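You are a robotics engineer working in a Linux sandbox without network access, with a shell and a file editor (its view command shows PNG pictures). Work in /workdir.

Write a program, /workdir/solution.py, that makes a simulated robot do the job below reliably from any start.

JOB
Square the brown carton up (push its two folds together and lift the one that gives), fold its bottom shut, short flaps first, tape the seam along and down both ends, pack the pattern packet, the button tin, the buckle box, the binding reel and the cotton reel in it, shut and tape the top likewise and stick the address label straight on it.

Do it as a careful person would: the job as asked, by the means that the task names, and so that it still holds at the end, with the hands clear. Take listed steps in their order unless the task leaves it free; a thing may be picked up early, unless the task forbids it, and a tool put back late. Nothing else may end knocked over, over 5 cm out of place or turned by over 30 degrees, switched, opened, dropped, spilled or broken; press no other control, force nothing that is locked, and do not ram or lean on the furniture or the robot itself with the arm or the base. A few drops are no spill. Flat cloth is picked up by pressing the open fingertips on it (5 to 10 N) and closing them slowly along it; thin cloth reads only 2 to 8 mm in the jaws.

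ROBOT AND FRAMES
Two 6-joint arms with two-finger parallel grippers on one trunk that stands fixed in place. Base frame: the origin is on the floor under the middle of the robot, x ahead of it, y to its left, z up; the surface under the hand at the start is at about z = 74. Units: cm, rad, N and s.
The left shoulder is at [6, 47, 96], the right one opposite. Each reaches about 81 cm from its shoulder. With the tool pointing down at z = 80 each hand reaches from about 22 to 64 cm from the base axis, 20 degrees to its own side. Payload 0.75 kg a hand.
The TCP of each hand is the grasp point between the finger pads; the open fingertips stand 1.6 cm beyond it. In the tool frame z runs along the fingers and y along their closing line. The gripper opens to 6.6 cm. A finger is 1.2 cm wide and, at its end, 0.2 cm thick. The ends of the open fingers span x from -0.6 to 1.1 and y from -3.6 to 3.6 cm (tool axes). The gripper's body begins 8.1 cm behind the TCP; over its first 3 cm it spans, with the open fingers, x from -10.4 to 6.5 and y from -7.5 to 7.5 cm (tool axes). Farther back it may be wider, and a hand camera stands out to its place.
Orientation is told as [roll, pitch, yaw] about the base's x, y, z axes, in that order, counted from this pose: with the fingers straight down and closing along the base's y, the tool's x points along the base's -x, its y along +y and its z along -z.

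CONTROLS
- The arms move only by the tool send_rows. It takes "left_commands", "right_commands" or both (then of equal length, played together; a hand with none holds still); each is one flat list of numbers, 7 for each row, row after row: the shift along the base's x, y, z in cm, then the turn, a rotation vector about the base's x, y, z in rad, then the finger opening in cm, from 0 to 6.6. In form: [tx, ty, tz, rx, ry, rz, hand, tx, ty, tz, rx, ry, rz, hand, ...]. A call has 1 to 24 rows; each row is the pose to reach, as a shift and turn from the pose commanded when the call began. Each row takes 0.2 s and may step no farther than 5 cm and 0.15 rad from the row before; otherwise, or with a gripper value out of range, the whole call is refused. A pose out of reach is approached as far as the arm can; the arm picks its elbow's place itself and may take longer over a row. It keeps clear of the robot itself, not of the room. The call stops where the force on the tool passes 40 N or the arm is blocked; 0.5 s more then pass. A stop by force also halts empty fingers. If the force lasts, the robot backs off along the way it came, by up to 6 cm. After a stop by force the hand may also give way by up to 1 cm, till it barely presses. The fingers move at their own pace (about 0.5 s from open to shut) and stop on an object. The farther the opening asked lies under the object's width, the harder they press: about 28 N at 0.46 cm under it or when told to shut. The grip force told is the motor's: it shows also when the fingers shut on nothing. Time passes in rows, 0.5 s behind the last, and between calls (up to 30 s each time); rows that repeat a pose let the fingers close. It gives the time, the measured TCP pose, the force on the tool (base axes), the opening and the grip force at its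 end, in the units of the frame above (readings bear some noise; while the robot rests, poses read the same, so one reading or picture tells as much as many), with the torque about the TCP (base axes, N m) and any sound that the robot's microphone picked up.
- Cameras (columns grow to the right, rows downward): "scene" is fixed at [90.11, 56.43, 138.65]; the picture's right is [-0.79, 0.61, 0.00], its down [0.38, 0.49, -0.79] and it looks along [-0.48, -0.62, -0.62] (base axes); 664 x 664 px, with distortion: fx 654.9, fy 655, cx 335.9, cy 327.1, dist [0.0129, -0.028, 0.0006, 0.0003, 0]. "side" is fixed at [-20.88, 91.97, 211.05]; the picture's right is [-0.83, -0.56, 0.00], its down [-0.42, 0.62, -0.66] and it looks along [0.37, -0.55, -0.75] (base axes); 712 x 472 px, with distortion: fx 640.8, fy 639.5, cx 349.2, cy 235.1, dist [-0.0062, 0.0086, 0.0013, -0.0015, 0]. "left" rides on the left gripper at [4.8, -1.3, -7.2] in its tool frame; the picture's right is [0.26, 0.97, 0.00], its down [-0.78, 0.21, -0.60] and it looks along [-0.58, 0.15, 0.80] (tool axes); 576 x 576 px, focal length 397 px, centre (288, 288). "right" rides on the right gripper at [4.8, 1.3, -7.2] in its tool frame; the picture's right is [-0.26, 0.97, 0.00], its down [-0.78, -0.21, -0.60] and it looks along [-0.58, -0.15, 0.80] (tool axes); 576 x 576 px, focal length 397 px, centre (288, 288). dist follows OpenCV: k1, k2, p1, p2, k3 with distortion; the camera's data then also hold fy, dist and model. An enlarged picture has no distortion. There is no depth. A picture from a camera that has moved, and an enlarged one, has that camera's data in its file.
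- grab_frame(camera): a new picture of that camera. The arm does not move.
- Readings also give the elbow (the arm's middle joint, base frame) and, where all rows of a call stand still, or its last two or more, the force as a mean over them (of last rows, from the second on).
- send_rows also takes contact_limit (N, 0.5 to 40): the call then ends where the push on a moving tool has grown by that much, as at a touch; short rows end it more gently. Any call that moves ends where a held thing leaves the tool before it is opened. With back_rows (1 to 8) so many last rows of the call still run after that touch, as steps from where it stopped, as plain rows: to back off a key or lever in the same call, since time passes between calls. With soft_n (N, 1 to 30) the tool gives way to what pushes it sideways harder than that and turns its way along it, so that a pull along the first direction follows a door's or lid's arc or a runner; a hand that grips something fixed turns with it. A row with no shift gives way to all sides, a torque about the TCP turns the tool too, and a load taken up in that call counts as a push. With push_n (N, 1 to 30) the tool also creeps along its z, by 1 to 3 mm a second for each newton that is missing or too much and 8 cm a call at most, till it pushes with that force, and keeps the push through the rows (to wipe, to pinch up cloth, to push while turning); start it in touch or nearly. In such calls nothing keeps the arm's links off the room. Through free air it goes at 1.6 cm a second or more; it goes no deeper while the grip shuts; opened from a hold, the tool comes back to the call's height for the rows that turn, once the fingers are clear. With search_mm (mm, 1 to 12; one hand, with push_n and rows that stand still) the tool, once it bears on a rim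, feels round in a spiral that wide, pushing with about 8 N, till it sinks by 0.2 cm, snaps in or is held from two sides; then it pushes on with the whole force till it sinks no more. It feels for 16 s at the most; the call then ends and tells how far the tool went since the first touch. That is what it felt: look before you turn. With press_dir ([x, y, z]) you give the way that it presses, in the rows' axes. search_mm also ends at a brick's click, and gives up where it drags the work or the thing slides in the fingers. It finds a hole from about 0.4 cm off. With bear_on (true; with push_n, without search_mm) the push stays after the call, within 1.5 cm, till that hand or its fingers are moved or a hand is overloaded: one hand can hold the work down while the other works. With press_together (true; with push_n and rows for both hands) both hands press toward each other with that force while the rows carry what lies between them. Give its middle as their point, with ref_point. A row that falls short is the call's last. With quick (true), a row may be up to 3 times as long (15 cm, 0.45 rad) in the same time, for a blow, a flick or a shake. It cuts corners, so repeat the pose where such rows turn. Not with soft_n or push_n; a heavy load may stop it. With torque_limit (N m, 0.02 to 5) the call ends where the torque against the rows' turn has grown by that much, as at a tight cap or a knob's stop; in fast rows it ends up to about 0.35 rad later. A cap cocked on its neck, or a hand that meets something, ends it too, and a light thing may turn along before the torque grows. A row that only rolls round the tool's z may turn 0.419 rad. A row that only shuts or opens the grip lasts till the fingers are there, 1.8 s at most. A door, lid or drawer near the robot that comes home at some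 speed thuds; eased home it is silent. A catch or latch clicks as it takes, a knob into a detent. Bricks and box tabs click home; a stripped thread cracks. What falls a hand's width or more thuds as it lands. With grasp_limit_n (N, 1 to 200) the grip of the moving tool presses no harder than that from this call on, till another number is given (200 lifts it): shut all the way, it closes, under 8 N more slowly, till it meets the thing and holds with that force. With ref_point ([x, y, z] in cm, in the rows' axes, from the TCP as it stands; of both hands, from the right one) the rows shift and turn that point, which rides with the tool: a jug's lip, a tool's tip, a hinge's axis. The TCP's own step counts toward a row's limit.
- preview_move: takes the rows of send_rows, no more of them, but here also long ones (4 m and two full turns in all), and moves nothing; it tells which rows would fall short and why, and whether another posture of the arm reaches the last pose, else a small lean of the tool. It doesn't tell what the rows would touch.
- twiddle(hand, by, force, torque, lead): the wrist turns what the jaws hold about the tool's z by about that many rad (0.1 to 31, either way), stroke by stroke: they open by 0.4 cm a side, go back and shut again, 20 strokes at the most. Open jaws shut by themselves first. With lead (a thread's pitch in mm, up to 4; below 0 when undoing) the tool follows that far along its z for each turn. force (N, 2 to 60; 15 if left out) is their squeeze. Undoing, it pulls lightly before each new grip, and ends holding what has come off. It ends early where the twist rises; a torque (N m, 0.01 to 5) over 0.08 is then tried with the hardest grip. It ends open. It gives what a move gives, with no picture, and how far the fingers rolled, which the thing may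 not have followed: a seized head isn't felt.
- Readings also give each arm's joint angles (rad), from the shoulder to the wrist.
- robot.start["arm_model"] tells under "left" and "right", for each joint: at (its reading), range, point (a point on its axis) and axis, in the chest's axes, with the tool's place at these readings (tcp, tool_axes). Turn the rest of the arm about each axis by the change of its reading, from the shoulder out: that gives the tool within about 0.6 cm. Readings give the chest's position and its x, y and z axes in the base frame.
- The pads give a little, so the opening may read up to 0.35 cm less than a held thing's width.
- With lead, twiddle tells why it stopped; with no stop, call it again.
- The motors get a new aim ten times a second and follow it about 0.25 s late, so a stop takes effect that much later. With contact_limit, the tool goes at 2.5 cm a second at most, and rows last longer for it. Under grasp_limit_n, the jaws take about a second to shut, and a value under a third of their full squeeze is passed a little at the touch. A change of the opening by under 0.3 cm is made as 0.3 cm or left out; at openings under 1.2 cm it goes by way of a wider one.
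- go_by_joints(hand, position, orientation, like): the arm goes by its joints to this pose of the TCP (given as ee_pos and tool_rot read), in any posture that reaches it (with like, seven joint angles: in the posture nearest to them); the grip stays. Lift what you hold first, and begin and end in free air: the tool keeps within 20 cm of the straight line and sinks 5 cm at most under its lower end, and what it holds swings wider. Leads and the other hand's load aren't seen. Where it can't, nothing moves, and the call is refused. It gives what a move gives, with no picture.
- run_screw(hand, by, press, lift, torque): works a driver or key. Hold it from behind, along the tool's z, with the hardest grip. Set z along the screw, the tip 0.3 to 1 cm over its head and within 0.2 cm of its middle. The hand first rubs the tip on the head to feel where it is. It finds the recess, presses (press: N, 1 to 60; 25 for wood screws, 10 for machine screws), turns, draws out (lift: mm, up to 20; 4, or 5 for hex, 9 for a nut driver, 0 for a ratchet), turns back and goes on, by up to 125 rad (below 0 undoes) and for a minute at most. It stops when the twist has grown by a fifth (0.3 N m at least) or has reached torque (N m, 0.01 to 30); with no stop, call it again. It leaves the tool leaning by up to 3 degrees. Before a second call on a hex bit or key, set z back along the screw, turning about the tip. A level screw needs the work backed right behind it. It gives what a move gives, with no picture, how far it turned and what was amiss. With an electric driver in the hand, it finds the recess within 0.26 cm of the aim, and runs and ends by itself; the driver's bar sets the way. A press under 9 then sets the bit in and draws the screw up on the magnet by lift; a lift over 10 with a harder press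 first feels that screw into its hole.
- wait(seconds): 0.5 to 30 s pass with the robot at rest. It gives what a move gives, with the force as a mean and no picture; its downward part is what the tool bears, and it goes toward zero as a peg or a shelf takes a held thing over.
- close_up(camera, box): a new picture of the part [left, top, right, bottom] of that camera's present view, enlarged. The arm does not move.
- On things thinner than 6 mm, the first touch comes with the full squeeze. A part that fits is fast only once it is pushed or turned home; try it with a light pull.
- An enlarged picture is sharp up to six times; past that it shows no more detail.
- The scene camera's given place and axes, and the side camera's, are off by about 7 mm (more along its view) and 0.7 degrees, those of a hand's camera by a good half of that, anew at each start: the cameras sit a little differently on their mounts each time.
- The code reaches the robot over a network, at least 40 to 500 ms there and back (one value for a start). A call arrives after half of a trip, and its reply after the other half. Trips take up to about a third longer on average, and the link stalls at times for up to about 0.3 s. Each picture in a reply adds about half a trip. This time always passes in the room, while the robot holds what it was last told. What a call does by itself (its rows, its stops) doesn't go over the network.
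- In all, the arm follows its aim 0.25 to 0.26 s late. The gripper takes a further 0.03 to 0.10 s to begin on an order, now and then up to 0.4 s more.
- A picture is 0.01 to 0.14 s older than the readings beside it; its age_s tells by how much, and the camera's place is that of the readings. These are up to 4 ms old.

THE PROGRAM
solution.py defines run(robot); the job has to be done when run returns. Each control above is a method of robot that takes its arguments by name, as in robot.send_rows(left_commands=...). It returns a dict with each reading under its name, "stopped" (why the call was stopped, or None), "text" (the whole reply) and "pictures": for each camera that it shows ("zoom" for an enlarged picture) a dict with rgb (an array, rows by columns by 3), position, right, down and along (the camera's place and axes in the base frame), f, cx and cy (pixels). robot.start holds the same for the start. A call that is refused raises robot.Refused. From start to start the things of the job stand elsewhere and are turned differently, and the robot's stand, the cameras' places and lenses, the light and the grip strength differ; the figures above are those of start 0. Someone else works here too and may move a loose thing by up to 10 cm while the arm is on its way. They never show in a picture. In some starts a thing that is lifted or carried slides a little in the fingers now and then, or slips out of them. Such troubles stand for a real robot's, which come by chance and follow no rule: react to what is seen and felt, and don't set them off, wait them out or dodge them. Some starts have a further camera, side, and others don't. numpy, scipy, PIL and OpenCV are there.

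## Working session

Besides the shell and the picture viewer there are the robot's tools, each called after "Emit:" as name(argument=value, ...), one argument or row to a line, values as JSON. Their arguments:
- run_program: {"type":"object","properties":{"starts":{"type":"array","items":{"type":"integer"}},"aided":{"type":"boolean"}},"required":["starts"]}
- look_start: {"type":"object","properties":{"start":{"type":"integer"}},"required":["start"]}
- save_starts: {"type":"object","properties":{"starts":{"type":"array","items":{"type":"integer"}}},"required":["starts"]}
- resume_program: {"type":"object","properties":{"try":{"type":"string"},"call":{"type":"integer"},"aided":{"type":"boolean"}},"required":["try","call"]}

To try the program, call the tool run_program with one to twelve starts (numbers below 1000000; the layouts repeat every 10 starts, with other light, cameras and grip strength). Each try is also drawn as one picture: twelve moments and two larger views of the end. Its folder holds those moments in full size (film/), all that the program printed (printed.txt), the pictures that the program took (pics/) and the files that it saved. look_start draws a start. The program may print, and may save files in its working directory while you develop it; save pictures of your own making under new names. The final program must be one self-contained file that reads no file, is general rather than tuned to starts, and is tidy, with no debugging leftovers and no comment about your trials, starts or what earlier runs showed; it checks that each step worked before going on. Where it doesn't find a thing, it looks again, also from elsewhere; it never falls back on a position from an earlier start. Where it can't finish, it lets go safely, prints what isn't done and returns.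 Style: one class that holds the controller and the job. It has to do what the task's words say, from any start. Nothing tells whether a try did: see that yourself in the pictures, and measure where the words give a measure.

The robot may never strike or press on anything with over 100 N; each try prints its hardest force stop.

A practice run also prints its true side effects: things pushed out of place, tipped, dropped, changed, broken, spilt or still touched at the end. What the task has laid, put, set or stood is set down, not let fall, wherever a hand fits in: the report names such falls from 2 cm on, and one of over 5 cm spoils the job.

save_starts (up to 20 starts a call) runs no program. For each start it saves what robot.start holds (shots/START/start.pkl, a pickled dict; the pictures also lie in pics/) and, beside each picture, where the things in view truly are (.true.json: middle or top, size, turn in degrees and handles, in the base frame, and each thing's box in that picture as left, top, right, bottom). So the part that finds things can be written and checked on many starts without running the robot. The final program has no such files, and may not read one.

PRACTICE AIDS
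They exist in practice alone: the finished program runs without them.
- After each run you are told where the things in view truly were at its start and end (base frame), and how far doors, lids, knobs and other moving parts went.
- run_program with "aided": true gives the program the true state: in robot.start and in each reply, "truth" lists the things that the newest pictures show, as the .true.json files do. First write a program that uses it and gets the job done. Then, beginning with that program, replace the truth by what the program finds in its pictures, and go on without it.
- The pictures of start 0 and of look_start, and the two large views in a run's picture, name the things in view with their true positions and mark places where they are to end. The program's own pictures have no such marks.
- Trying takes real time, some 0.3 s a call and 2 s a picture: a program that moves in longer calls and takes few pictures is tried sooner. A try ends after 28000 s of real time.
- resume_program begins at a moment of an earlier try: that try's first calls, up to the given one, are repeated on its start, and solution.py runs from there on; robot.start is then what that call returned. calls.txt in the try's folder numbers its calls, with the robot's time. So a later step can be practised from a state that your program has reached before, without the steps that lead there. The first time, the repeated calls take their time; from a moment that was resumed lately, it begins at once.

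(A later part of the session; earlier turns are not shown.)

```bash
cd /workdir; cat src/10_motion.py src/30_square.py
```

```text
class Packer:
    """The controller and the job."""

    def __init__(self, robot):
        self.robot = robot
        self.reply = robot.start
        self.sent, self.aim, self.planned, self.push, self.load = {}, {}, {}, {}, {}
        self.slip = {h: np.zeros(6) for h in HANDS}
        for h in HANDS:
            self.adopt(h, anew=True)
        self.gap, self.lost = {h: OPEN for h in HANDS}, set()
        self.blocks = {"stand": (vec(0, 0, 0), heading(0), 18, 70, 84)}

    # ---------------------------------------------------------------- moving the arms

    def pose(self, hand):
        axes = Rotation.from_euler("xyz", self.reply[hand + "_tool_rot"]).as_matrix() @ np.diag([-1.0, 1.0, -1.0])
        return vec(*self.reply[hand + "_ee_pos"]), axes

    def joints(self, hand):
        return np.delete(vec(*self.reply[hand + "_joint angles"]), 2)

    def tips(self, hand, edge=0.0, side=0.0):
        p, R = self.pose(hand)
        return p + R @ vec(edge, side, TIP)

    def adopt(self, hand, anew=False):
        """Take the measured pose as the aim, so that the next move starts free of strain."""
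        q = self.planned[hand] = self.joints(hand)
        self.aim[hand], self.push[hand] = forward(hand, q), np.zeros(6)
        if anew:
            self.sent[hand] = forward(hand, q - 0.87 * yielding(hand, q)[0])

    def order(self, hand, q, force):
        """The pose to ask for so that the soft joints come to rest at q and exert the force."""
        droop, give = yielding(hand, q)
        lead = give @ force - droop
        self.slip[hand] = np.clip(self.slip[hand] + (q - self.planned[hand]) / 0.002, -1, 1)
        self.planned[hand] = q
        lead += 0.9 * self.slip[hand] * (FRICTION[0] / 1000 + FRICTION[1] * np.abs(lead))
        return forward(hand, np.clip(q + lead, JOINT_RANGE[:, 0] + 0.01, JOINT_RANGE[:, 1] - 0.01))

    @staticmethod
    def between(starts, ends, step, angle):
        """Poses on straight lines from each hand's start to its end, as many as the longest way needs."""
        swings = {h: rotvec(ends[h][1] @ starts[h][1].T) for h in ends}
        count = int(np.ceil(max(1, *(max(np.linalg.norm(ends[h][0] - starts[h][0]) / step, np.linalg.norm(swings[h]) / angle)
                                     for h in ends))))
        return [(f, {h: (starts[h][0] + (ends[h][0] - starts[h][0]) * f, rotation(swings[h] * f) @ starts[h][1]) for h in ends})
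                for f in np.arange(1, count + 1) / count]

    def send(self, rows, **options):
        """Play rows of (place, axes, opening) for each hand; False if the robot stopped on the way."""
        for first in range(0, len(rows), 24):
            part = rows[first:first + 24]
            commands = {h + "_commands": [float(x) for p, R, gap in (row[h] for row in part)
                                          for x in (*(p - self.sent[h][0]), *rotvec(R @ self.sent[h][1].T), gap)] for h in part[0]}
            self.reply = self.robot.send_rows(**commands, **options)
            short = [int(re.search(r"\d+", why).group()) for name, why in self.reply.items() if "out of reach" in name]
            for h, (p, R, gap) in part[min(short, default=0) - 1].items():
                self.sent[h], self.gap[h] = (p, R), gap
                if short or self.reply["stopped"]:
                    self.adopt(h, anew=bool(self.reply["stopped"]))
                    self.lost.add(h)
            if short or self.reply["stopped"]:
                return False
        return True

    def drive(self, plans, step=4.0, **options):
        """Pass through waypoints of (joint angles, opening, force) in straight lines."""
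        rows, last = [], dict(self.sent)
        for points in zip(*plans.values()):
            points = dict(zip(plans, points))
            goals = {h: forward(h, points[h][0]) for h in plans}
            begin = dict(self.planned)
            for f, poses in self.between(self.aim, goals, step, 0.135):
                orders = {h: self.order(h, nearest_posture(h, *poses[h], begin[h] + (q - begin[h]) * f),
                                        self.push[h] + (force - self.push[h]) * f) for h, (q, gap, force) in points.items()}
                rows += [{h: (*row[h], points[h][1]) for h in plans} for _, row in self.between(last, orders, 4.95, 0.148)]
                last = orders
            for h in plans:
                self.aim[h], self.push[h] = goals[h], points[h][2]
        return self.send(rows, **options)

    def waypoint(self, hand, near, p=None, R=None, gap=None, force=None):
        p = self.aim[hand][0] if p is None else p
        R = self.aim[hand][1] if R is None else R
        return (nearest_posture(hand, p, R, near), self.gap[hand] if gap is None else gap,
                np.zeros(6) if force is None else np.pad(force, (0, 6 - len(force))))

    def follow(self, step=4.0, options=None, **paths):
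        """Move one or both hands in straight lines through lists of (place, axes[, opening[, force]])."""
        plans = {}
        for h, path in paths.items():
            plans[h], near = [], self.planned[h]
            for goal in path:
                plans[h].append(self.waypoint(h, near, *goal))
                near = plans[h][-1][0]
        return self.drive(plans, step, **(options or {}))

    def move(self, step=4.0, options=None, **goals):
        return self.follow(step, options, **{h: [goal] for h, goal in goals.items()})

    def shifted(self, hand, by, gap=None):
        return self.aim[hand][0] + by, self.aim[hand][1], gap

    def headroom(self, hand, p, R, margin=2.0):
        """How far a hand at this pose has to rise to be clear of the table and of what stands on it."""
        points = p + np.vstack([OUTLINE, *self.load.get(hand, ())]) @ R.T
        need = TABLE + margin - points[:, 2].min()
        for centre, way, half_length, half_width, top in self.blocks.values():
            d = points - centre
            over = (np.abs(d @ way) < half_length + margin) & (np.abs(d @ np.cross(UP, way)) < half_width + margin)
            if over.any():
                need = max(need, top + margin - points[over, 2].min())
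        return max(need, 0.0)

    def swing(self, **goals):
        """Go to poses along straight lines of the joints, rising over what is in the way."""
        for h in self.lost & set(goals):
            self.rewind(h, *self.pose(h), int(self.joints(h)[4] < 0))
        plans, parts = {}, np.linspace(0, 1, 41)
        for h, (p, R, *rest) in goals.items():
            q0, q1 = self.planned[h], postures(h, p, R)[0]
            line = [q0 + (q1 - q0) * f for f in parts]
            poses = [forward(h, q) for q in line]
            need = np.array([self.headroom(h, *pose) for pose in poses])
            rise = np.maximum((need - 25 * np.abs(parts[:, None] - parts)).max(axis=1), 0)
            path = [q0] + [nearest_posture(h, pose[0] + UP * dz, pose[1], q) for q, pose, dz in zip(line, poses, rise)] + [q1]
            poses = [forward(h, q) for q in path]
            rows = [max(np.linalg.norm(b[0] - a[0]) / 4.2, np.linalg.norm(rotvec(b[1] @ a[1].T)) / 0.128, 1e-6)
                    for a, b in zip(poses, poses[1:])]
            plans[h] = (np.array(path), np.cumsum([0] + rows), rest[0] if rest and rest[0] is not None else self.gap[h])
        count = int(np.ceil(max(rows[-1] for _, rows, _ in plans.values())))
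        return self.drive({h: [(vec(*(np.interp(f * rows[-1], rows, joint) for joint in path.T)), gap, np.zeros(6))
                               for f in np.arange(1, count + 1) / count] for h, (path, rows, gap) in plans.items()}, 4.9)

    def rewind(self, hand, p, R, posture=0):
        """Go through free air to a pose, with the wrist bent down (posture 0) or up (1)."""
        q = postures(hand, p, R)[posture]
        p, R = forward(hand, q - yielding(hand, q)[0])
        angles = Rotation.from_matrix(R @ np.diag([-1.0, 1.0, -1.0])).as_euler("xyz")
        self.reply = self.robot.go_by_joints(hand=hand, position=p.tolist(), orientation=angles.tolist(), like=np.insert(q, 2, 0).tolist())
        self.adopt(hand)
        self.sent[hand] = (p, R)
        self.lost.discard(hand)

    def settle(self, *hands, within=0.25):
        """Correct what the free hands are still off their aims."""
        off = {h: self.aim[h][0] - self.pose(h)[0] for h in hands}
        late = [h for h in hands if np.linalg.norm(off[h]) > within]
        for h in late:
            self.sent[h] = (self.sent[h][0] - off[h] * np.interp(np.linalg.norm(off[h]), [0.4, 1.2], [0.7, 1]), self.sent[h][1])
        if late:
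            self.drive({h: [(self.planned[h], self.gap[h], self.push[h])] for h in late})

    def grip(self, hand, gap, **options):
        return self.drive({hand: [(self.planned[hand], gap, self.push[hand])]}, **options)

    def land(self, **goals):
        """Lower the fingertips to rest lightly on the table at these poses."""
        self.move(0.8, **{h: (p - UP * 0.45, R) for h, (p, R) in goals.items()})
        for h in goals:
            self.adopt(h)

    def bear(self, hand, force):
        """Press down on what lies under the fingertips, and go on doing so until the hand is moved."""
        self.send([{hand: (*self.sent[hand], self.gap[hand])}] * 6, push_n=force, press_dir=[0, 0, -1], bear_on=True)
    # ---------------------------------------------------------------- squaring the carton

    @staticmethod
    def leaning(inward, lean, cube_inward=True):
        """Tool axes: fingers down, their tips leaning toward `inward`, closing across that direction."""
        z = inward * sind(lean) - UP * cosd(lean)
        return tool_axes(z, np.cross(inward, UP) * (1 if cube_inward else -1))

    def drag(self, fold, left, by):
        """Slide the flat carton to the left, or to the right, with the fingertips of one hand on top of it."""
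        hand, way = ("right", left) if by > 0 else ("left", -left)
        R = self.leaning(way, 15)
        spot = fold - left * (20 if by > 0 else 12) + UP * 1.0
        self.swing(**{hand: (*at_tip(spot + UP * 6, R, -EDGE), OPEN)})
        self.move(1.5, **{hand: at_tip(spot + UP * 0.3, R, -EDGE)})
        force = way * 3 - UP * 6
        self.follow(1.0, **{hand: [(*at_tip(spot, R, -EDGE), OPEN, -UP * 6), (*at_tip(spot + left * by, R, -EDGE), OPEN, force)]})
        self.move(**{hand: at_tip(spot + left * by + UP * 7, R, -EDGE)})

    def both(self, holds, step=4.0):
        return self.follow(step, left=[h[0] for h in holds], right=[h[1] for h in holds])

    def square_up(self, fold, left, over=139):
        """Push the folds together and lift the right one. `fold` is the left one's middle, `left` points to it from the other."""
        stop, lifter = self.leaning(-left, 22), self.leaning(left, 16)
        near, far = fold + left * 2.0, fold - left * (LONG + WIDE + 2.4)
        self.swing(left=(*at_tip(near + UP * 9, stop, -EDGE), SPREAD), right=(*at_tip(far + UP * 9, lifter, -EDGE), SPREAD))
        self.move(left=at_tip(near + UP * 2, stop, -EDGE), right=at_tip(far + UP * 2, lifter, -EDGE))
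        self.settle(*HANDS)
        self.land(left=at_tip(near, stop, -EDGE), right=at_tip(far, lifter, -EDGE))
        self.move(right=self.shifted("right", UP * 0.35 + left * 0.6), left=self.shifted("left", UP * 0.05))
        apart = (self.tips("left", EDGE) - self.tips("right", EDGE)) @ left
        self.move(0.6, right=self.shifted("right", left * (apart - LONG - WIDE + 1.0)))
        near, far = self.tips("left", EDGE), self.tips("right", EDGE)

        def hold(angle, tilt, force):
            """Both hands with the carton opened by `angle` and its left corner raised by `tilt` about the edge on the table."""
            moved = -left * np.interp(angle, [40, 90], [0, 8]) - UP * np.interp(angle, [40, 90], [0, 0.6])
            a = near + moved + LONG * (left * (cosd(tilt) - 1) + UP * sind(tilt))
            b = far + moved + WIDE * (left * (1 - cosd(angle - tilt)) + UP * (sind(angle - tilt) - sind(2)))
            along = unit(b - a) * force
            return ((*at_tip(a, self.leaning(-left, max(22, angle - tilt - 37)), EDGE), SPREAD, along - UP * 2 * (angle < 15)),
                    (*at_tip(b, self.leaning(left, np.interp(angle, [2, 8, 90, 150], [16, 23, 30, 40])), EDGE), SPREAD, -along))

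        self.both([hold(a, 0, f) for a, f in [(2, 8), (3, 14), (5, 16), (8, 18), (11, 20), (14, 21), (17, 21)]], 1.5)
        self.note("lifted")
        self.both([hold(a, 0, np.interp(a, [17, 38], [20, 5])) for a in range(20, 42, 3)])
        self.both([hold(a, (a - 42) * 0.66, 3) for a in range(46, 96, 5)])
        self.both([hold(a, (a - 42) * 0.66, 3) for a in np.linspace(96, over, 13)])
        self.both([hold(a, t, 0) for a, t in zip(np.linspace(over, 92, 12), np.linspace((over - 42) * 0.66, 22, 12))])
        p, R = self.aim["right"]
        self.both([(hold(92, t, 0)[0], (p - left * out + UP * out / 2, R)) for t, out in ((20, 2), (17, 5), (14, 8))])
        self.follow(1.0, left=[self.shifted("left", left * 3), self.shifted("left", left * 5 + UP * 3)])
        self.note("free", fold - left * 22 + UP * 8)

    def stand_up(self, centre, along, angle, place, yaw):
        """Pinch the upper bottom flap of the lying tube and raise it until the tube stands on its top flaps."""
        axis = np.cross(along, UP)
        hinge = centre + (UP * sind(angle) - along * cosd(angle)) * WIDE / 2 + UP * CARD / 2 - axis * HIGH / 2
        lever = UP * (WIDE + CARD) - axis * (HIGH + FLAP)

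        def pinch(hinge, R, gap, back=0.0):
            z = R @ (axis * cosd(20) - along * sind(20))
            return hinge - R @ axis * 5.0 - z * back, tool_axes(z, R @ UP), gap

        self.blocks["carton"] = (centre, along, 13.5, 12.6, TABLE + 15.5)
        R = turn(along, 20)
        self.swing(left=pinch(hinge - UP * 0.8, R, OPEN, 7), right=(vec(34, -26, 104), self.endwise("right", -heading(yaw), 28), 0))
        self.move(2, left=pinch(hinge - UP * 0.8, R, OPEN))
        self.follow(left=[pinch(hinge + UP * dz, R, gap) for dz, gap in ((0, 5), (1, 3), (2, 0), (3, 0))])
        self.note("pinched", centre)
        path = []
        for f in np.linspace(0, 1, 15):
            R = turn(UP, (yaw - azimuth(along)) * f) @ turn(along, 20 + 70 * f)
            spot = hinge + (place + heading(yaw - 90) * WIDE / 2 - hinge) * f
            spot[2] = TABLE + (R @ lever)[2] + np.interp(f, [0, 0.8, 1], [2.5, 2.5, 1.6])
            path.append(pinch(spot, R, 0))
        self.follow(left=path)
        self.note("up", place + UP * 14)
        self.blocks["carton"] = (place, heading(yaw), 12.5, 8, TABLE + HIGH + 2 * FLAP)
```

```bash
cd /workdir; cat src/40_turn.py src/50_tape.py
```

```text
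    # ---------------------------------------------------------------- flaps

    @staticmethod
    def endwise(hand, out, lean, aside=0.0):
        """Tool axes: closing line along `out`, the hand leaning back toward `out` and by `aside` toward its camera."""
        camera = np.cross(out, UP) * MIRROR[hand]
        return tool_axes(-UP - out * np.tan(np.radians(lean)) - camera * np.tan(np.radians(aside)), -out * MIRROR[hand])

    def anchor(self, hand, hinge, along, splay=0.0):
        """Pinch the long flap on the robot's side, which stands on `hinge` and leans outward by `splay`."""
        own, roll = -along * MIRROR[hand], turn(along, -splay)
        R = roll @ tool_axes(-UP * cosd(25) - own * sind(25), np.cross(own, UP))
        spot = hinge + roll @ UP * 4.8 + own * 1.5
        self.swing(**{hand: (spot + roll @ UP * 5, R, OPEN)})
        self.move(2, **{hand: (spot, R)})
        self.grip(hand, 0)

    def fold_short(self, hand, corner, out, start, over):
        """Fold in the short flap whose hinge has its middle at `corner`, starting next to the corner that is held."""
        side = np.cross(UP, out) * MIRROR[hand]

        def push(angle, clear=0.0, force=4.0):
            along, normal = UP * cosd(angle) - out * sind(angle), out * cosd(angle) + UP * sind(angle)
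            R = self.endwise(hand, out, 28, np.interp(angle, [35, 90], [-12, 8]))
            spot = corner + side * np.interp(angle, [35, 80], [start, 1.5]) + along * np.interp(angle, [30, 90], [6.2, 5.5])
            return (*at_tip(spot + normal * (CARD + clear), R), 0, -normal * force)

        self.swing(**{hand: push(0, 5, 0)[:3]})
        self.move(**{hand: push(0, 3, 0)})
        self.settle(hand)
        self.follow(1.5, **{hand: [push(0, 0, 0)] + [push(a) for a in (0, 10, 20, 30)]})
        self.note("30", corner)
        self.follow(1.5, **{hand: [push(a) for a in range(40, 91, 10)]})
        self.note("90", corner)
        self.follow(1.5, **{hand: [push(a, 0, 6) for a in np.linspace(100, over, 6)]})
        self.note("over", corner)
        self.follow(2, **{hand: [push(a, 0, 0) for a in (120, 100, 80, 60)] + [push(60, 9, 0)]})
        self.note("let", corner)

    def fold_shorts(self, rim, along):
        """Fold in both short flaps at once."""
        def push(angle, clear=0.0, force=0.0):
            return [self.on_flap(rim + out * LONG / 2 - UP * 0.4, out, angle, self.endwise(hand, out, 28), np.interp(angle, [30, 90], [6.2, 5.5]),
                                 clear, force=force) for hand, out in zip(HANDS, (along, -along))]

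        self.swing(**{h: goal[:3] for h, goal in zip(HANDS, push(0, 4))})
        self.both([push(0)] + [push(a, 0, 4) for a in range(0, 91, 10)], 1.5)
        self.note("90", rim)
        self.both([push(a, 0, 6) for a in np.linspace(100, 130, 4)], 1.5)
        self.note("over", rim)
        self.both([push(a) for a in (120, 100, 80, 60)] + [push(60, 7)], 2)
        self.note("let", rim)

    def draw_round(self, centre, along, place, yaw):
        """Slide the carton to a place and a direction by the flap that the right hand pinches."""
        p, R = self.aim["right"]
        turns = [(f, turn(UP, (yaw - azimuth(along)) * f)) for f in np.linspace(0, 1, 10)]
        self.follow(2, right=[(centre + (place - centre) * vec(f, f, 0) + T @ (p - centre) + UP * 0.2, T @ R) for f, T in turns])
        self.grip("right", 3.2)
        self.move(right=self.shifted("right", self.aim["right"][1][:, 2] * -7))

    def on_flap(self, hinge, out, angle, R, radius, clear=0.0, gap=0.0, force=0.0):
        """Fingertips on the outer face of a flap that is folded in by `angle`."""
        along, normal = UP * cosd(angle) - out * sind(angle), out * cosd(angle) + UP * sind(angle)
        return (*at_tip(hinge + along * radius + normal * (CARD + clear), R), gap, -normal * force)

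    def fold_long(self, rim, along, splay=0.0):
        """Hold the short flaps flat and fold the long ones over them; the left hand stays on those, a finger on each."""
        across = np.cross(along, UP)
        hinge = rim + across * (WIDE + CARD) / 2 + along * 7.5
        seam = along

        def astride(angle, radius, gap, down=0.0, out=0.0, lever=0.0):
            roll = turn(seam, -angle)
            R = roll @ tool_axes(-seam * sind(48) - UP * cosd(48), np.cross(seam, UP))
            return (*at_tip(hinge + seam * out + roll @ UP * radius + across * lever * sind(splay), R), gap, -UP * down)

        def press(height, force=0.0):
            R = tool_axes(along * sind(34) - UP * cosd(34), -across)
            return (*at_tip(rim - along * 6.5 - across * 2.5 + UP * height, R), 0, -UP * force)

        def near(angle, clear=0.0, force=0.0):
            R = turn(along, -10) @ tool_axes(along * sind(33) - UP * cosd(33), -across)
            return self.on_flap(rim - across * WIDE / 2 + along * 0.5, -across, angle, R, np.interp(angle, [50, 90], [6, 5.3]), clear, force=force)

        def far(angle, clear=0.0, force=0.0):
            R = tool_axes(-along * sind(40) - UP * cosd(40), across)
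            return self.on_flap(rim + across * WIDE / 2 + along * 6, across, angle, R, np.interp(angle, [50, 90], [6, 5.3]), clear, force=force)

        self.swing(right=press(8)[:3], left=astride(0, 7, OPEN, 0, 7, 7)[:3])
        self.move(2, right=press(4), left=astride(0, 4, OPEN, 0, 0, 5.5))
        self.follow(1.2, right=[press(4), press(3), press(-0.3, 5)], left=[astride(0, 4, 3.2, 0, 0, 4), astride(0, 3, 3.2, 0, 0, 1.5), astride(0, 0, 3.2, 6)])
        self.follow(1.5, left=[astride(a, a / 27, 3.2, 6) for a in (11, 22, 33)] + [astride(33, 1.6, gap, 4) for gap in (1.5, 0, 0)]
                    + [astride(a, 1.6, 0, 4) for a in (41, 49)])
        self.note("49", rim, 18)
        self.follow(right=[press(3), press(8.5)])
        rim, along = self.rim(rim, along)
        across = np.cross(along, UP)
        p, R, gap, _ = near(-splay, 3)
        self.follow(right=[(p + UP * 3, R, gap), (p, R), near(-splay)])
        more = 0.0
        for angles in ((0, 10, 20), (30, 40, 50), (62, 76, 90)):
            forces = [np.interp(a, [0, 15, 90], [3, 6, 10]) + more for a in angles]
            self.follow(1.2, right=[near(a, 0, f) for a, f in zip(angles, forces)],
                        left=[(*astride(49, 1.6, 0)[:3], -UP * 4 - across * f * cosd(a)) for a, f in zip(angles, forces)])
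            more = np.clip(more + 1.5 * (self.pose("left")[0] - self.aim["left"][0] + self.aim["right"][0] - self.pose("right")[0]) @ across, 0, 6)
            self.note(f"near {more:.1f}", rim, 18)
        self.follow(1.5, left=[astride(46, 2, 0), astride(33, 2, 0), astride(33, 2.5, 2), astride(30, 5, 2, 0, 7)])
        self.note("off", rim, 18)
        p, R, gap, _ = far(10, 3)
        self.follow(left=[(p + along * 7 + UP * 2, R, 0), (p, R)])
        angles = (15, 30, 45, 60, 75, 90)
        forces = np.interp(angles, [15, 45, 90], [1, 5, 11])
        self.follow(1.2, left=[far(a, 0, f) for a, f in zip(angles, forces)],
                    right=[(*near(90)[:3], -UP * 14 + across * f * cosd(a) / 2) for a, f in zip(angles, forces)])
        self.note("far90", rim, 18)
        p, R, _, force = far(90, 0, 11)
        tip = p + R[:, 2] * TIP
        self.follow(1.0, left=[(*at_tip(tip, turn(along, roll) @ R, 0, gap / 2), gap, force * more)
                               for roll, gap, more in ((14, 0, 1), (14, 1.5, 1), (14, 3, 1), (14, 4.6, 1), (7, 4.6, 1.1), (0, 4.6, 1.3))])
        self.move(right=self.shifted("right", UP * 6 - along * 6 - across * 6))
        self.note("held", rim, 18)

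    # ---------------------------------------------------------------- taping

    @staticmethod
    def gun_grasp(tilt):
        return tool_axes(vec(sind(tilt), 0, -cosd(tilt)), vec(0, -1, 0))

    def take_gun(self, centre, yaw):
        G = turn(UP, yaw)
        spot, R = centre + G @ HANDLE, G @ self.gun_grasp(45)
        self.swing(right=(spot + UP * 10, R, OPEN))
        self.move(2, right=(spot + UP * 3, R))
        self.settle("right")
        self.move(1.5, right=(spot, R))
        self.grip("right", 0)
        self.follow(1.5, right=[(spot + UP * 3, R, 0, UP * 4), (spot + UP * 14, R, 0, UP * 4)])
        self.grasp = self.gun_grasp(50)
        self.load["right"] = [(GUN_OUTLINE - HANDLE) @ self.grasp]

    def return_gun(self, centre, yaw):
        G = turn(UP, yaw)
        spot, R = centre + G @ HANDLE, G @ self.grasp
        weight = wrench(UP * 4, G @ (vec(3, 0, 0) - HANDLE))
        self.swing(right=(spot + UP * 12, R))
        self.move(2, right=(spot + UP * 3, R, 0, weight))
        self.settle("right")
        self.follow(0.7, right=[(spot, R, 0, weight), (spot - UP * 0.3, R)])
        self.note("gun down", centre, 18)
        self.grip("right", OPEN)
        del self.load["right"]
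        self.move(2, right=(spot + UP * 12, R))

    def gun_at(self, roller, way, lean, force=np.zeros(3)):
        """The right hand's pose with the roller at a place, travelling along `way`, the handle leaning ahead by `lean`."""
        x, z = -UP * cosd(lean) - way * sind(lean), np.cross(UP, way)
        G = np.column_stack([x, np.cross(z, x), z])
        return roller + G @ (HANDLE - ROLLER), G @ self.grasp, 0, wrench(force, G @ (ROLLER - HANDLE)) + wrench(UP * 4, G @ (vec(3, 0, 0) - HANDLE))

    def roller(self, pose):
        return pose[0] + pose[1] @ self.grasp.T @ (ROLLER - HANDLE)

    def tape(self, top, way):
        """Roll the tape up the right end, along the seam and down the left end of the shut face whose middle is `top`."""
        across, half, miss = np.cross(way, UP), LONG / 2 + CARD, np.zeros(3)

        def on(a, z, facing, lean, force=0.0, clear=0.0):
            normal = UP * cosd(facing) + way * sind(facing)
            return self.gun_at(top + way * a + UP * z + normal * (ROLLER_RADIUS + clear) + miss, way, lean, -normal * force)

        def roll(normal, *stops):
            self.follow(1.0, right=[on(*stop) for stop in stops])
            off = self.roller(self.pose("right")) - self.roller(self.aim["right"])
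            if not DRY: miss[:] += normal * np.clip(off @ normal, -1.2, 1.2)
            assert DRY or np.linalg.norm(off) < 3.5 and np.abs(miss).max() < 3
            self.rolled(top, way, miss)

        self.swing(right=on(-half, 2, -90, -10, 0, 3)[:3])
        self.move(right=on(-half, 2, -90, -10, 0, 2))
        self.settle("right")
        self.rolled(top, way, miss, "left")
        self.bear("left", 20)
        roll(-way, (-half, -5.5, -90, -10, 0, 2), (-half, -5.5, -90, -10, 5))
        roll(-way, (-half, -4, -90, -10, 5))
        roll(0 * UP, (-half, -1, -90, -10, 5), (-half, 1, -90, -10, 2), (-half, 2.5, -90, -8, 0), (1.2 - half, 0, 0, 0, 0, 1.3))
        roll(UP, (1.2 - half, 0, 0, 0, 0), (1.2 - half, 0, 0, 0, 8))
        roll(UP, (-7, 0, 0, 8, 9))
        roll(UP, (-3, 0, 0, 10, 9))
        self.move(left=self.shifted("left", UP * 6))
        self.settle("left")
        spot, R = top + across * 6 + way * 4, self.leaning(-across, 32)
        self.follow(left=[(*at_tip(spot + UP * 5, R), OPEN), at_tip(spot + UP * 0.8, R)])
        self.bear("left", 20)
        roll(UP, (3, 0, 0, 30, 9))
        roll(UP, (half - 2.5, 0, 0, 50, 9))
        for beyond in (2.2, 3.4, 4.6):
            roll(0 * UP, (half + beyond, 0, 0, 55, 8))
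            if self.roller(self.pose("right"))[2] < top[2] + miss[2] - 0.3:
                break
        miss += way * (beyond - 2.2 - miss @ way / 2)
        roll(way, (half, -2, 90, 55, 0, 1), (half, -2, 90, 55, 5))
        roll(way, (half, -3, 90, 55, 5))
        roll(way, (half, -5.5, 90, 55, 5))
        roll(0 * UP, (half, -5.5, 90, 50, 0, 3), (half, -4, 90, 40, 0, 7))
        roll(0 * UP, (half, 5, 90, 30, 0, 8))
        roll(0 * UP, (half - 6, 9, 90, 25, 0, 2))
```

```bash
cd /workdir; cat src/60_flip.py src/70_pack.py src/90_dev.py; cat old/exp059.py; ls old runs
```

```text
    # ---------------------------------------------------------------- turning the carton over

    def turn_over(self, centre, along, place, yaw):
        """Clamp two opposite corner edges in the open jaws and roll the carton half a turn about that diagonal."""
        side = np.cross(along, UP)
        corner = along * (LONG / 2 + CARD) + side * (WIDE / 2 + CARD)
        start, end = vec(*centre[:2], TABLE + 10.3), vec(*place[:2], TABLE + 7.6)
        high = vec(40, -4, TABLE + 20)
        swivel = (117 - azimuth(corner), yaw + azimuth(along) - 2 * azimuth(corner))

        def hug(middle, twist, roll, force=0.0, clear=0.0):
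            B, hands = turn(UP, twist) @ turn(corner, roll), []
            for sign, tilt, aside in ((1, 25, -12), (-1, 40, 8)):
                out = turn(UP, aside) @ unit(along + side) * sign
                R = B @ tool_axes(-out * cosd(tilt * cosd(roll)) - UP * sind(tilt * cosd(roll)), np.cross(out, UP) * -sign)
                spot = corner * sign - turn(UP, 2 * aside) @ unit(along + side) * sign * OPEN / 2 + out * clear
                hands.append((*at_tip(middle + B @ spot, R), OPEN, B @ unit(corner) * -sign * force))
            return hands

        left, right = hug(start + UP * 12, 0, 0, 0, 8)
        self.swing(right=right[:3])
        self.rewind("left", *left[:2], 1)
        self.both([hug(start, 0, 0, 0, 6)])
        self.settle(*HANDS)
        self.note("before", centre)
        self.both([hug(start, 0, 0, 0, 0), hug(start, 0, 0, 6), hug(start, 0, 0, 12)], 1.0)
        self.note("hug", centre)
        self.both([hug(start + (high - start) * f + UP * 2 * (f < 0.3), swivel[0] * f, 0, 12) for f in (0, 0.5, 1)], 2.0)
        self.note("up", high)
        for rolls in np.arange(7.5, 181, 7.5).reshape(4, -1):
            self.both([hug(high, swivel[0], roll, 12) for roll in rolls])
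            self.note("roll", high)
        self.both([hug(high + (end + UP * 2 - high) * f, np.interp(f, [0, 1], swivel), 180, 12) for f in (0.3, 0.6, 1)], 2.5)
        self.note("low", end)
        self.both([hug(end - UP * 0.5, swivel[1], 180, 12), hug(end - UP * 0.5, swivel[1], 180, 0), hug(end, swivel[1], 180, 0, 5)], 0.8)
        self.both([hug(end + UP * 12, swivel[1], 180, 0, 5)])
        self.note("down", end)

    # ---------------------------------------------------------------- packing

    def spread(self, rim, along):
        """Bend both long flaps outward, so that a hand gets in between them."""
        def push(angle, clear=0.0, force=0.0, rise=0.0):
            hands = []
            for hand in HANDS:
                out, own = np.cross(along, UP) * MIRROR[hand], -along * MIRROR[hand]
                R = tool_axes(-UP * cosd(28) - own * sind(28), np.cross(own, UP))
                hands.append(self.on_flap(rim + out * WIDE / 2 + own / 2 + UP * rise, -out, angle, R, 5.3, clear, force=force))
            return hands

        left, right = push(0, 1.8, 0, 5)
        self.swing(right=(right[0] + UP * 2 - along * 4, right[1], 0))
        self.rewind("left", left[0] + UP * 4 + along * 8, left[1])
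        self.both([(left, right), push(0, 1.8)])
        self.both([push(a, 0, np.interp(a, [0, 15, 90], [0, 5, 10])) for a in (0, 10, 20, 30, 38, 45)], 1.2)
        self.both([push(35), push(20), push(5, 1), push(5, 1, 0, 6)], 2)
        self.move(right=self.shifted("right", UP * 6 - along * 18))
        self.note("spread", rim)

    def pack(self, name, floor, along):
        size, shift, y, level, lean = GOODS[name]
        centre, yaw = self.spot(name)
        R_put = tool_axes(-UP * cosd(lean) - along * sind(lean), np.cross(along, UP))
        hold = max(size[2] / 2 - 1.8, 0.8 - size[2] / 2) * UP + along * shift
        put = at_tip(floor + along * y + UP * (level + size[2] / 2) + hold, R_put)
        q_put = postures("left", *put)[0]
        yaws = np.arange(0, 360, 15) if size[0] == size[1] else (yaw, yaw + 180)
        poses = [at_tip(centre + T @ hold, T @ R_put) for T in (turn(UP, a - azimuth(along)) for a in yaws)]
        p, R = min(poses, key=lambda pose: np.abs(postures("left", *pose)[0] - q_put).sum() + 3 * max(stretch("left", *pose) - 55, 0))
        self.swing(left=(p + UP * 9, R, OPEN))
        self.glance(name)
        self.move(2, left=(p + UP * 2.6, R))
        self.settle("left")
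        self.glance(name)
        self.move(1.0, left=(p, R))
        self.glance(name)
        self.grip("left", 0, grasp_limit_n=15)
        self.move(2, left=(p + UP * 8, R))
        self.note(f"{name} gap {self.reply['left_finger_gap']}", centre, 14, ["left"])
        self.load["left"] = [np.array([(x, y, z) for x in (-0.5, 0.5) for y in (-0.5, 0.5) for z in (-0.5, 0.5)]) * size @ turn(UP, azimuth(along)).T @ R_put + vec(0, 0, TIP)]
        p, R = put
        above = p + UP * (HIGH + FLAP + 2 - level)
        self.swing(left=(above, R))
        self.settle("left")
        self.glance(name)
        self.follow(1.5, left=[(p + UP * 6, R), (p + UP * 3, R)])
        self.move(0.7, left=(p + UP * 0.1, R))
        self.note("put", floor + UP * 10, 18, ["left"])
        self.glance(name)
        self.grip("left", OPEN)
        del self.load["left"]
        self.follow(2, left=[(p + UP * 5, R), (above, R)])
        self.glance(name)
# ======== development aids
import pickle, glob, copy
DRY=False
np.set_printoptions(precision=1,suppress=True,linewidth=200)
_log=open('log.txt','w')
def log(*a):
    _log.write(' '.join(f'{x:.2f}' if isinstance(x,float) else str(x) for x in a)+'\n'); _log.flush()
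def _short(n): return n.replace('brown carton','').replace(' flap','').replace('bottom','B').replace('top','T').replace(' ','')
def angles(tr):
    T={_short(t['name']):t for t in tr if t['name'].startswith('brown')}; out=''
    for n in ('rightwall','leftwall','backwall'):
        if n in T: out+=f"th={T[n]['now'] if n!='backwall' else 180-T[n]['now']:.0f}"; break
    for e in 'BT': out+=' '+e+'['+' '.join(f"{n[0]}{T[n+e]['now']:.0f}" for n in ('front','back','left','right') if n+e in T)+']'
    if '' in T: t=T['']; out+=f" C={t['centre']} y{t['yaw']:.0f} t{t['tilt']}"
    return out
def _proj(pic,P):
    P=np.asarray(P,float)-pic['position']; return pic['cx']+pic['f']*(P@pic['right'])/(P@pic['along']),pic['cy']+pic['f']*(P@pic['down'])/(P@pic['along'])
def which(robot):
    key=robot.start['pictures']['scene']['rgb'][::16,::16].astype(int)
    for f in glob.glob('/workdir/keys/*.npy'):
        if np.abs(np.load(f)-key).mean()<0.01: return int(f.split('/')[-1][:-4])
def shot(s,P,half=24,cam='scene'):
    if cam not in s.__dict__.setdefault('_fixed',{}): s._fixed[cam]=s.robot.start.get('pictures',{}).get(cam) or s.robot.grab_frame(camera=cam)['pictures'][cam]
    pic=s._fixed[cam]; u,v=_proj(pic,P); r=half*pic['f']/np.linalg.norm(np.asarray(P)-pic['position'])
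    H,W=pic['rgb'].shape[:2]; r=min(r,H/2-1); u=np.clip(u,r,W-r); v=np.clip(v,r,H-r)
    r=s.robot.close_up(camera=cam,box=[int(b) for b in (u-r,v-r,u+r,v+r)]); s.reply=dict(s.reply,truth=r.get('truth',[]))
def note(s,tag,P=None,half=24,hands=HANDS):
    if P is not None: shot(s,vec(P[0],P[1],max(P[2],82)),half)
    if DRY: return
    o=f"{tag} t{s.reply['time']:.0f}"
    for h in hands:
        p=s.pose(h)[0]; o+=f" {h[0]}{p} e{p-s.aim[h][0]} F{np.round(s.reply[h+'_wrist_force']).astype(int)}"
    log(o,angles(s.reply.get('truth',[])),(s.reply['stopped'] or '')[:40])
Packer.note=note; Packer.shot=shot
def truth(s): return {t['name']:t for t in s.reply.get('truth',[])}
REC=[]; _send=Packer.send
def send(s,rows,**kw):
    ok=_send(s,rows,**kw); r=s.reply; rows={h:[x[h] for x in rows] for h in rows[0]}
    REC.append(({k:v for k,v in r.items() if k not in ('pictures','text')},rows,dict(s.planned),kw,copy.deepcopy({k:v for k,v in s.__dict__.items() if k not in ('robot','reply','_fixed')}))); pickle.dump(REC,open('rec.pkl','wb'))
    odd=[k[:60]+':'+str(v)[:60] for k,v in r.items() if ('reach' in k or 'heard' in k or 'clear' in k or 'short' in k) and v and 'chest' not in k]
    if not ok or odd: log('  !!',(r['stopped'] or '')[:90],*odd)
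    return ok
Packer.send=send
def flat_truth(s):
    T=truth(s); t=T.get('brown carton left wall') or T['brown carton back wall']; w=-vec(*t['axis']); left=np.cross(UP,w)
    fold=vec(*t['centre'])+left*(7.5 if 'left' in t['name'] else 26); fold[2]=TABLE
    return fold,left
def box_truth(s):
    """centre, a (toward the carton's left wall), t (toward its top), theta"""
    T=truth(s)
    for n in ('left','right','back'):
        w=T.get('brown carton %s wall'%n)
        if not w: continue
        c=vec(*w['centre']); k=unit(vec(*w['axis'])); d=unit(vec(*w['pivot'])-c); th=w['now']
        if n=='left': t=-k; d=turn(t,-1.3)@d; a=turn(t,th-180)@d; return c-a*11.18,a,t,th
        if n=='right': t=-k; d=turn(t,-1.3)@-d; a=turn(t,th-180)@d; return c+a*11.18,a,t,th
        t=-k; th=180-th; a=turn(t,-0.9)@-d; return c-turn(t,180-th)@a*7.68,a,t,th
def look(s,P=(42,4,86)):
    shot(s,vec(*P),26); return box_truth(s)
def resumed(robot,run,call):
    """state of `run` after its call number `call`"""
    t=[float(l.split()[1]) for l in open(f'/workdir/runs/{run}/calls.txt') if l.split()[0]==str(call)][0]
    s=Packer(robot); r,rows,pl,kw,st=[x for x in pickle.load(open(f'/workdir/runs/{run}/rec.pkl','rb')) if x[0]['time']<=t+0.06][-1]
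    s.__dict__.update(st)
    if 'bias' in s.__dict__:
        for h,b in s.__dict__.pop('bias').items(): s.sent[h]=(s.sent[h][0]-b,s.sent[h][1]); s.push[h]=np.pad(s.push[h],(0,6-len(s.push[h])))
    if DRY: robot.c=dict(s.sent); robot.q=dict(s.planned); robot.r.update(r); s.reply=dict(robot.r)
    return s
def standing(s,dry=None):
    """middle of the rim, a, n (toward the back), theta"""
    if DRY: c,a,th=dry[0]+UP*12.6,heading(dry[1]),87
    else: c,a,t,th=box_truth(s)
    a=unit(a*vec(1,1,0)); c=vec(c[0],c[1],91.7 if DRY and dry[0][2]<74.5 or c[2]>83 and not DRY else 84.3); return c,a,np.cross(a,UP),th
def gl(s):
    t=truth(s).get('red tape gun'); log('   gun',t and (t['centre'],t['yaw'],t['tilt'],t['handles']),[n for n in truth(s) if 'tape' in n])
def heard(s): return [l for l in s.reply['text'].split('\n') if 'hear' in l]
def camera_pose(hand,target,frm,up=UP):
    """TCP pose that puts the hand camera at frm looking at target"""
    m=MIRROR[hand]; C=np.column_stack([vec(-0.26*m,0.97,0),vec(-0.78,-0.21*m,-0.6),vec(-0.58,-0.15*m,0.8)]); U,_,V=np.linalg.svd(C); C=U@V
    a=unit(target-frm); r=unit(np.cross(up,a)); W=np.column_stack([r,np.cross(a,r),a]); R=W@C.T
    return frm-R@vec(4.8,1.3*m,-7.2),R
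def rolled(s,top,way,miss,cam=None):
    r=s.roller(s.pose('right')); d=r-top; ac=np.cross(way,UP)
    if cam and not DRY: s.robot.grab_frame(camera=cam)
    if not DRY: shot(s,top+way*np.clip(d@way,-8,8),14)
    log('  roller',vec(d@way,d@ac,d[2]),'miss',vec(miss@way,miss@ac,miss[2]),'F',vec(*s.reply['right_wrist_force']).round(),angles(s.reply.get('truth',[])))
Packer.rolled=rolled
def flaps(s,end='bottom'): return {n.split()[2]:t['now'] for n,t in truth(s).items() if end+' flap' in n}
def rim(s,c,a):
    if DRY: return c,a
    shot(s,c,18); c,b=standing(s)[:2]; a=b*np.sign(b@a); log('rim',c,azimuth(a)); return c,a
Packer.rim=rim
def glance(s,name,cam='left'):
    if DRY: return
    r=s.robot.grab_frame(camera=cam); t={t['name']:t for t in r['truth']}.get(name)
    log('   ',name,t and (t['centre'],t['yaw'],t['tilt']),'tips',s.tips(cam))
Packer.glance=glance
def spot(s,name):
    if not DRY: shot(s,vec(52,42,76),20)
    t=truth(s)[name] if not DRY else {t['name']:t for t in s.robot.start['truth']}[name]
    return vec(*t['centre']),t['yaw']
Packer.spot=spot
def upright(s,c,a):
    """middle of the floor, direction"""
    if DRY: return vec(c[0],c[1],74.7),a
    shot(s,vec(c[0],c[1],84),18); c,b=box_truth(s)[:2]; b=unit(b*vec(1,1,0)); b*=np.sign(b@a); log('upright',c,azimuth(b)); return vec(c[0],c[1],74.7),b
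def run(robot):
    s=Packer(robot); fold,left=flat_truth(s); C=fold-left*18.5; w=np.cross(left,UP)
    corners=np.array([C+left*a+w*b for a in(-18,0,18) for b in(-12,0,12)])
    s.blocks['leaflet']=(vec(80,0,0),heading(0),16,40,104); s.blocks['tools']=(vec(48,-42,0),heading(0),20,18,84)
    rng=np.random.default_rng(1); D=[]
    def snap(tag,cams,P=None):
        for cam in cams:
            if DRY: continue
            if cam in HANDS: r=s.robot.grab_frame(camera=cam); pic=r['pictures'][cam]
            elif P is None: r=s.robot.grab_frame(camera=cam); pic=r['pictures'][cam]
            else:
                pic=robot.start['pictures'][cam]; u,v=_proj(pic,P); k=9*pic['f']/np.linalg.norm(P-pic['position']); H,W=pic['rgb'].shape[:2]
                if not(k<u<W-k and k<v<H-k): continue
                r=s.robot.close_up(camera=cam,box=[int(b) for b in (u-k,v-k,u+k,v+k)]); pic=r['pictures']['zoom']
            D.append(dict(tag=tag,cam=cam,pic=dict(pic,rgb=cv2.imencode('.png',pic['rgb'])[1]),q={h:s.joints(h) for h in HANDS},gap=dict(s.gap),read={k:v for k,v in s.reply.items() if k not in('pictures','text','truth')},truth=r.get('truth')))
            pickle.dump(D,open('cal.pkl','wb'))
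    park={h:(vec(30,-MIRROR[h]*66,108),tool_axes(-UP,heading(90-MIRROR[h]*35))) for h in HANDS}
    park={h:(vec(32,-MIRROR[h]*52,108),tool_axes(-UP,heading(90))) for h in HANDS}
    s.swing(**park); snap('empty',('scene','side'))
    for h in HANDS:
        Q=[]
        while len(Q)<13:
            frm=C+vec(rng.uniform(-22,12),rng.uniform(-22,22)-MIRROR[h]*8,rng.uniform(20,38))
            p,R=camera_pose(h,C+vec(*rng.normal(0,5,2),0),frm,heading(rng.uniform(0,360))); q=postures(h,p,R)[0]
            if stretch(h,p,R)>58 or room(q)<0.25 or q[4]<0.45 or s.headroom(h,p,R)>0 or abs(q[3])>1.3: continue
            m=MIRROR[h]; X=(corners-frm)@R@np.column_stack([vec(-0.26*m,0.97,0),vec(-0.78,-0.21*m,-0.6),vec(-0.58,-0.15*m,0.8)]); uv=X[:,:2]/X[:,2:]
            if ((np.abs(uv[:,0])<0.72)&(uv[:,1]>-0.72)&(uv[:,1]<0.15)).sum()<6: continue
            Q.append((p,R,q))
        Q.sort(key=lambda x:x[2][5]); Q+= [Q[8],Q[4]]
        for i,(p,R,q) in enumerate(Q):
            s.swing(**{h:(p,R,OPEN)}); snap(f'{h}{i}',[h])
            if i%3==0: snap(f'{h}{i}',('scene','side'),s.tips(h)-R[:,2]*2)
            log(h,i,np.round(q,2).tolist(),p)
        s.swing(**{h:park[h]})
old:
10_motion_v1.py
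30_square_v1.py
40_turn_v1.py
40_turn_v2.py
50_tape_full.py
exp030.py
exp032.py
exp047.py
exp059.py

runs:
002_start0
003_start4
004_start0
005_start0
006_start3
007_start3
009_start13
009_start23
009_start3
009_start33
010_start13
010_start3
011_start13
011_start23
011_start3
011_start33
013_start13
013_start19
013_start29
013_start33
013_start9
014_start13
014_start33
014_start4
015_start13
015_start23
015_start33
015_start43
015_start53
015_start63
015_start73
015_start83
016_start13
016_start23
016_start33
018_start15
018_start25
018_start35
019_start13
019_start15
019_start25
020_start13
020_start15
020_start25
021_start13
021_start15
021_start25
022_start15
022_start25
022_start35
023_start15
023_start25
023_start35
024_start15
024_start25
024_start35
025_start15
026_start15
026_start25
027_start15
027_start25
028_start15
028_start25
028_start35
029_start15
030_start15
031_start13
031_start15
031_start9
032_start15
032_start25
033_start15
034_start15
035_start15
036_start15
037_start15
038_start15
039_start15
040_start15
041_start15
042_start15
043_start15
044_start15
045_start15
046_start15
047_start15
048_start15
049_start15
050_start15
051_start15
052_start15
053_start15
054_start15
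055_start15
056_start15
057_start15
058_start15
059_start0
059_start13
059_start15
059_start9
```

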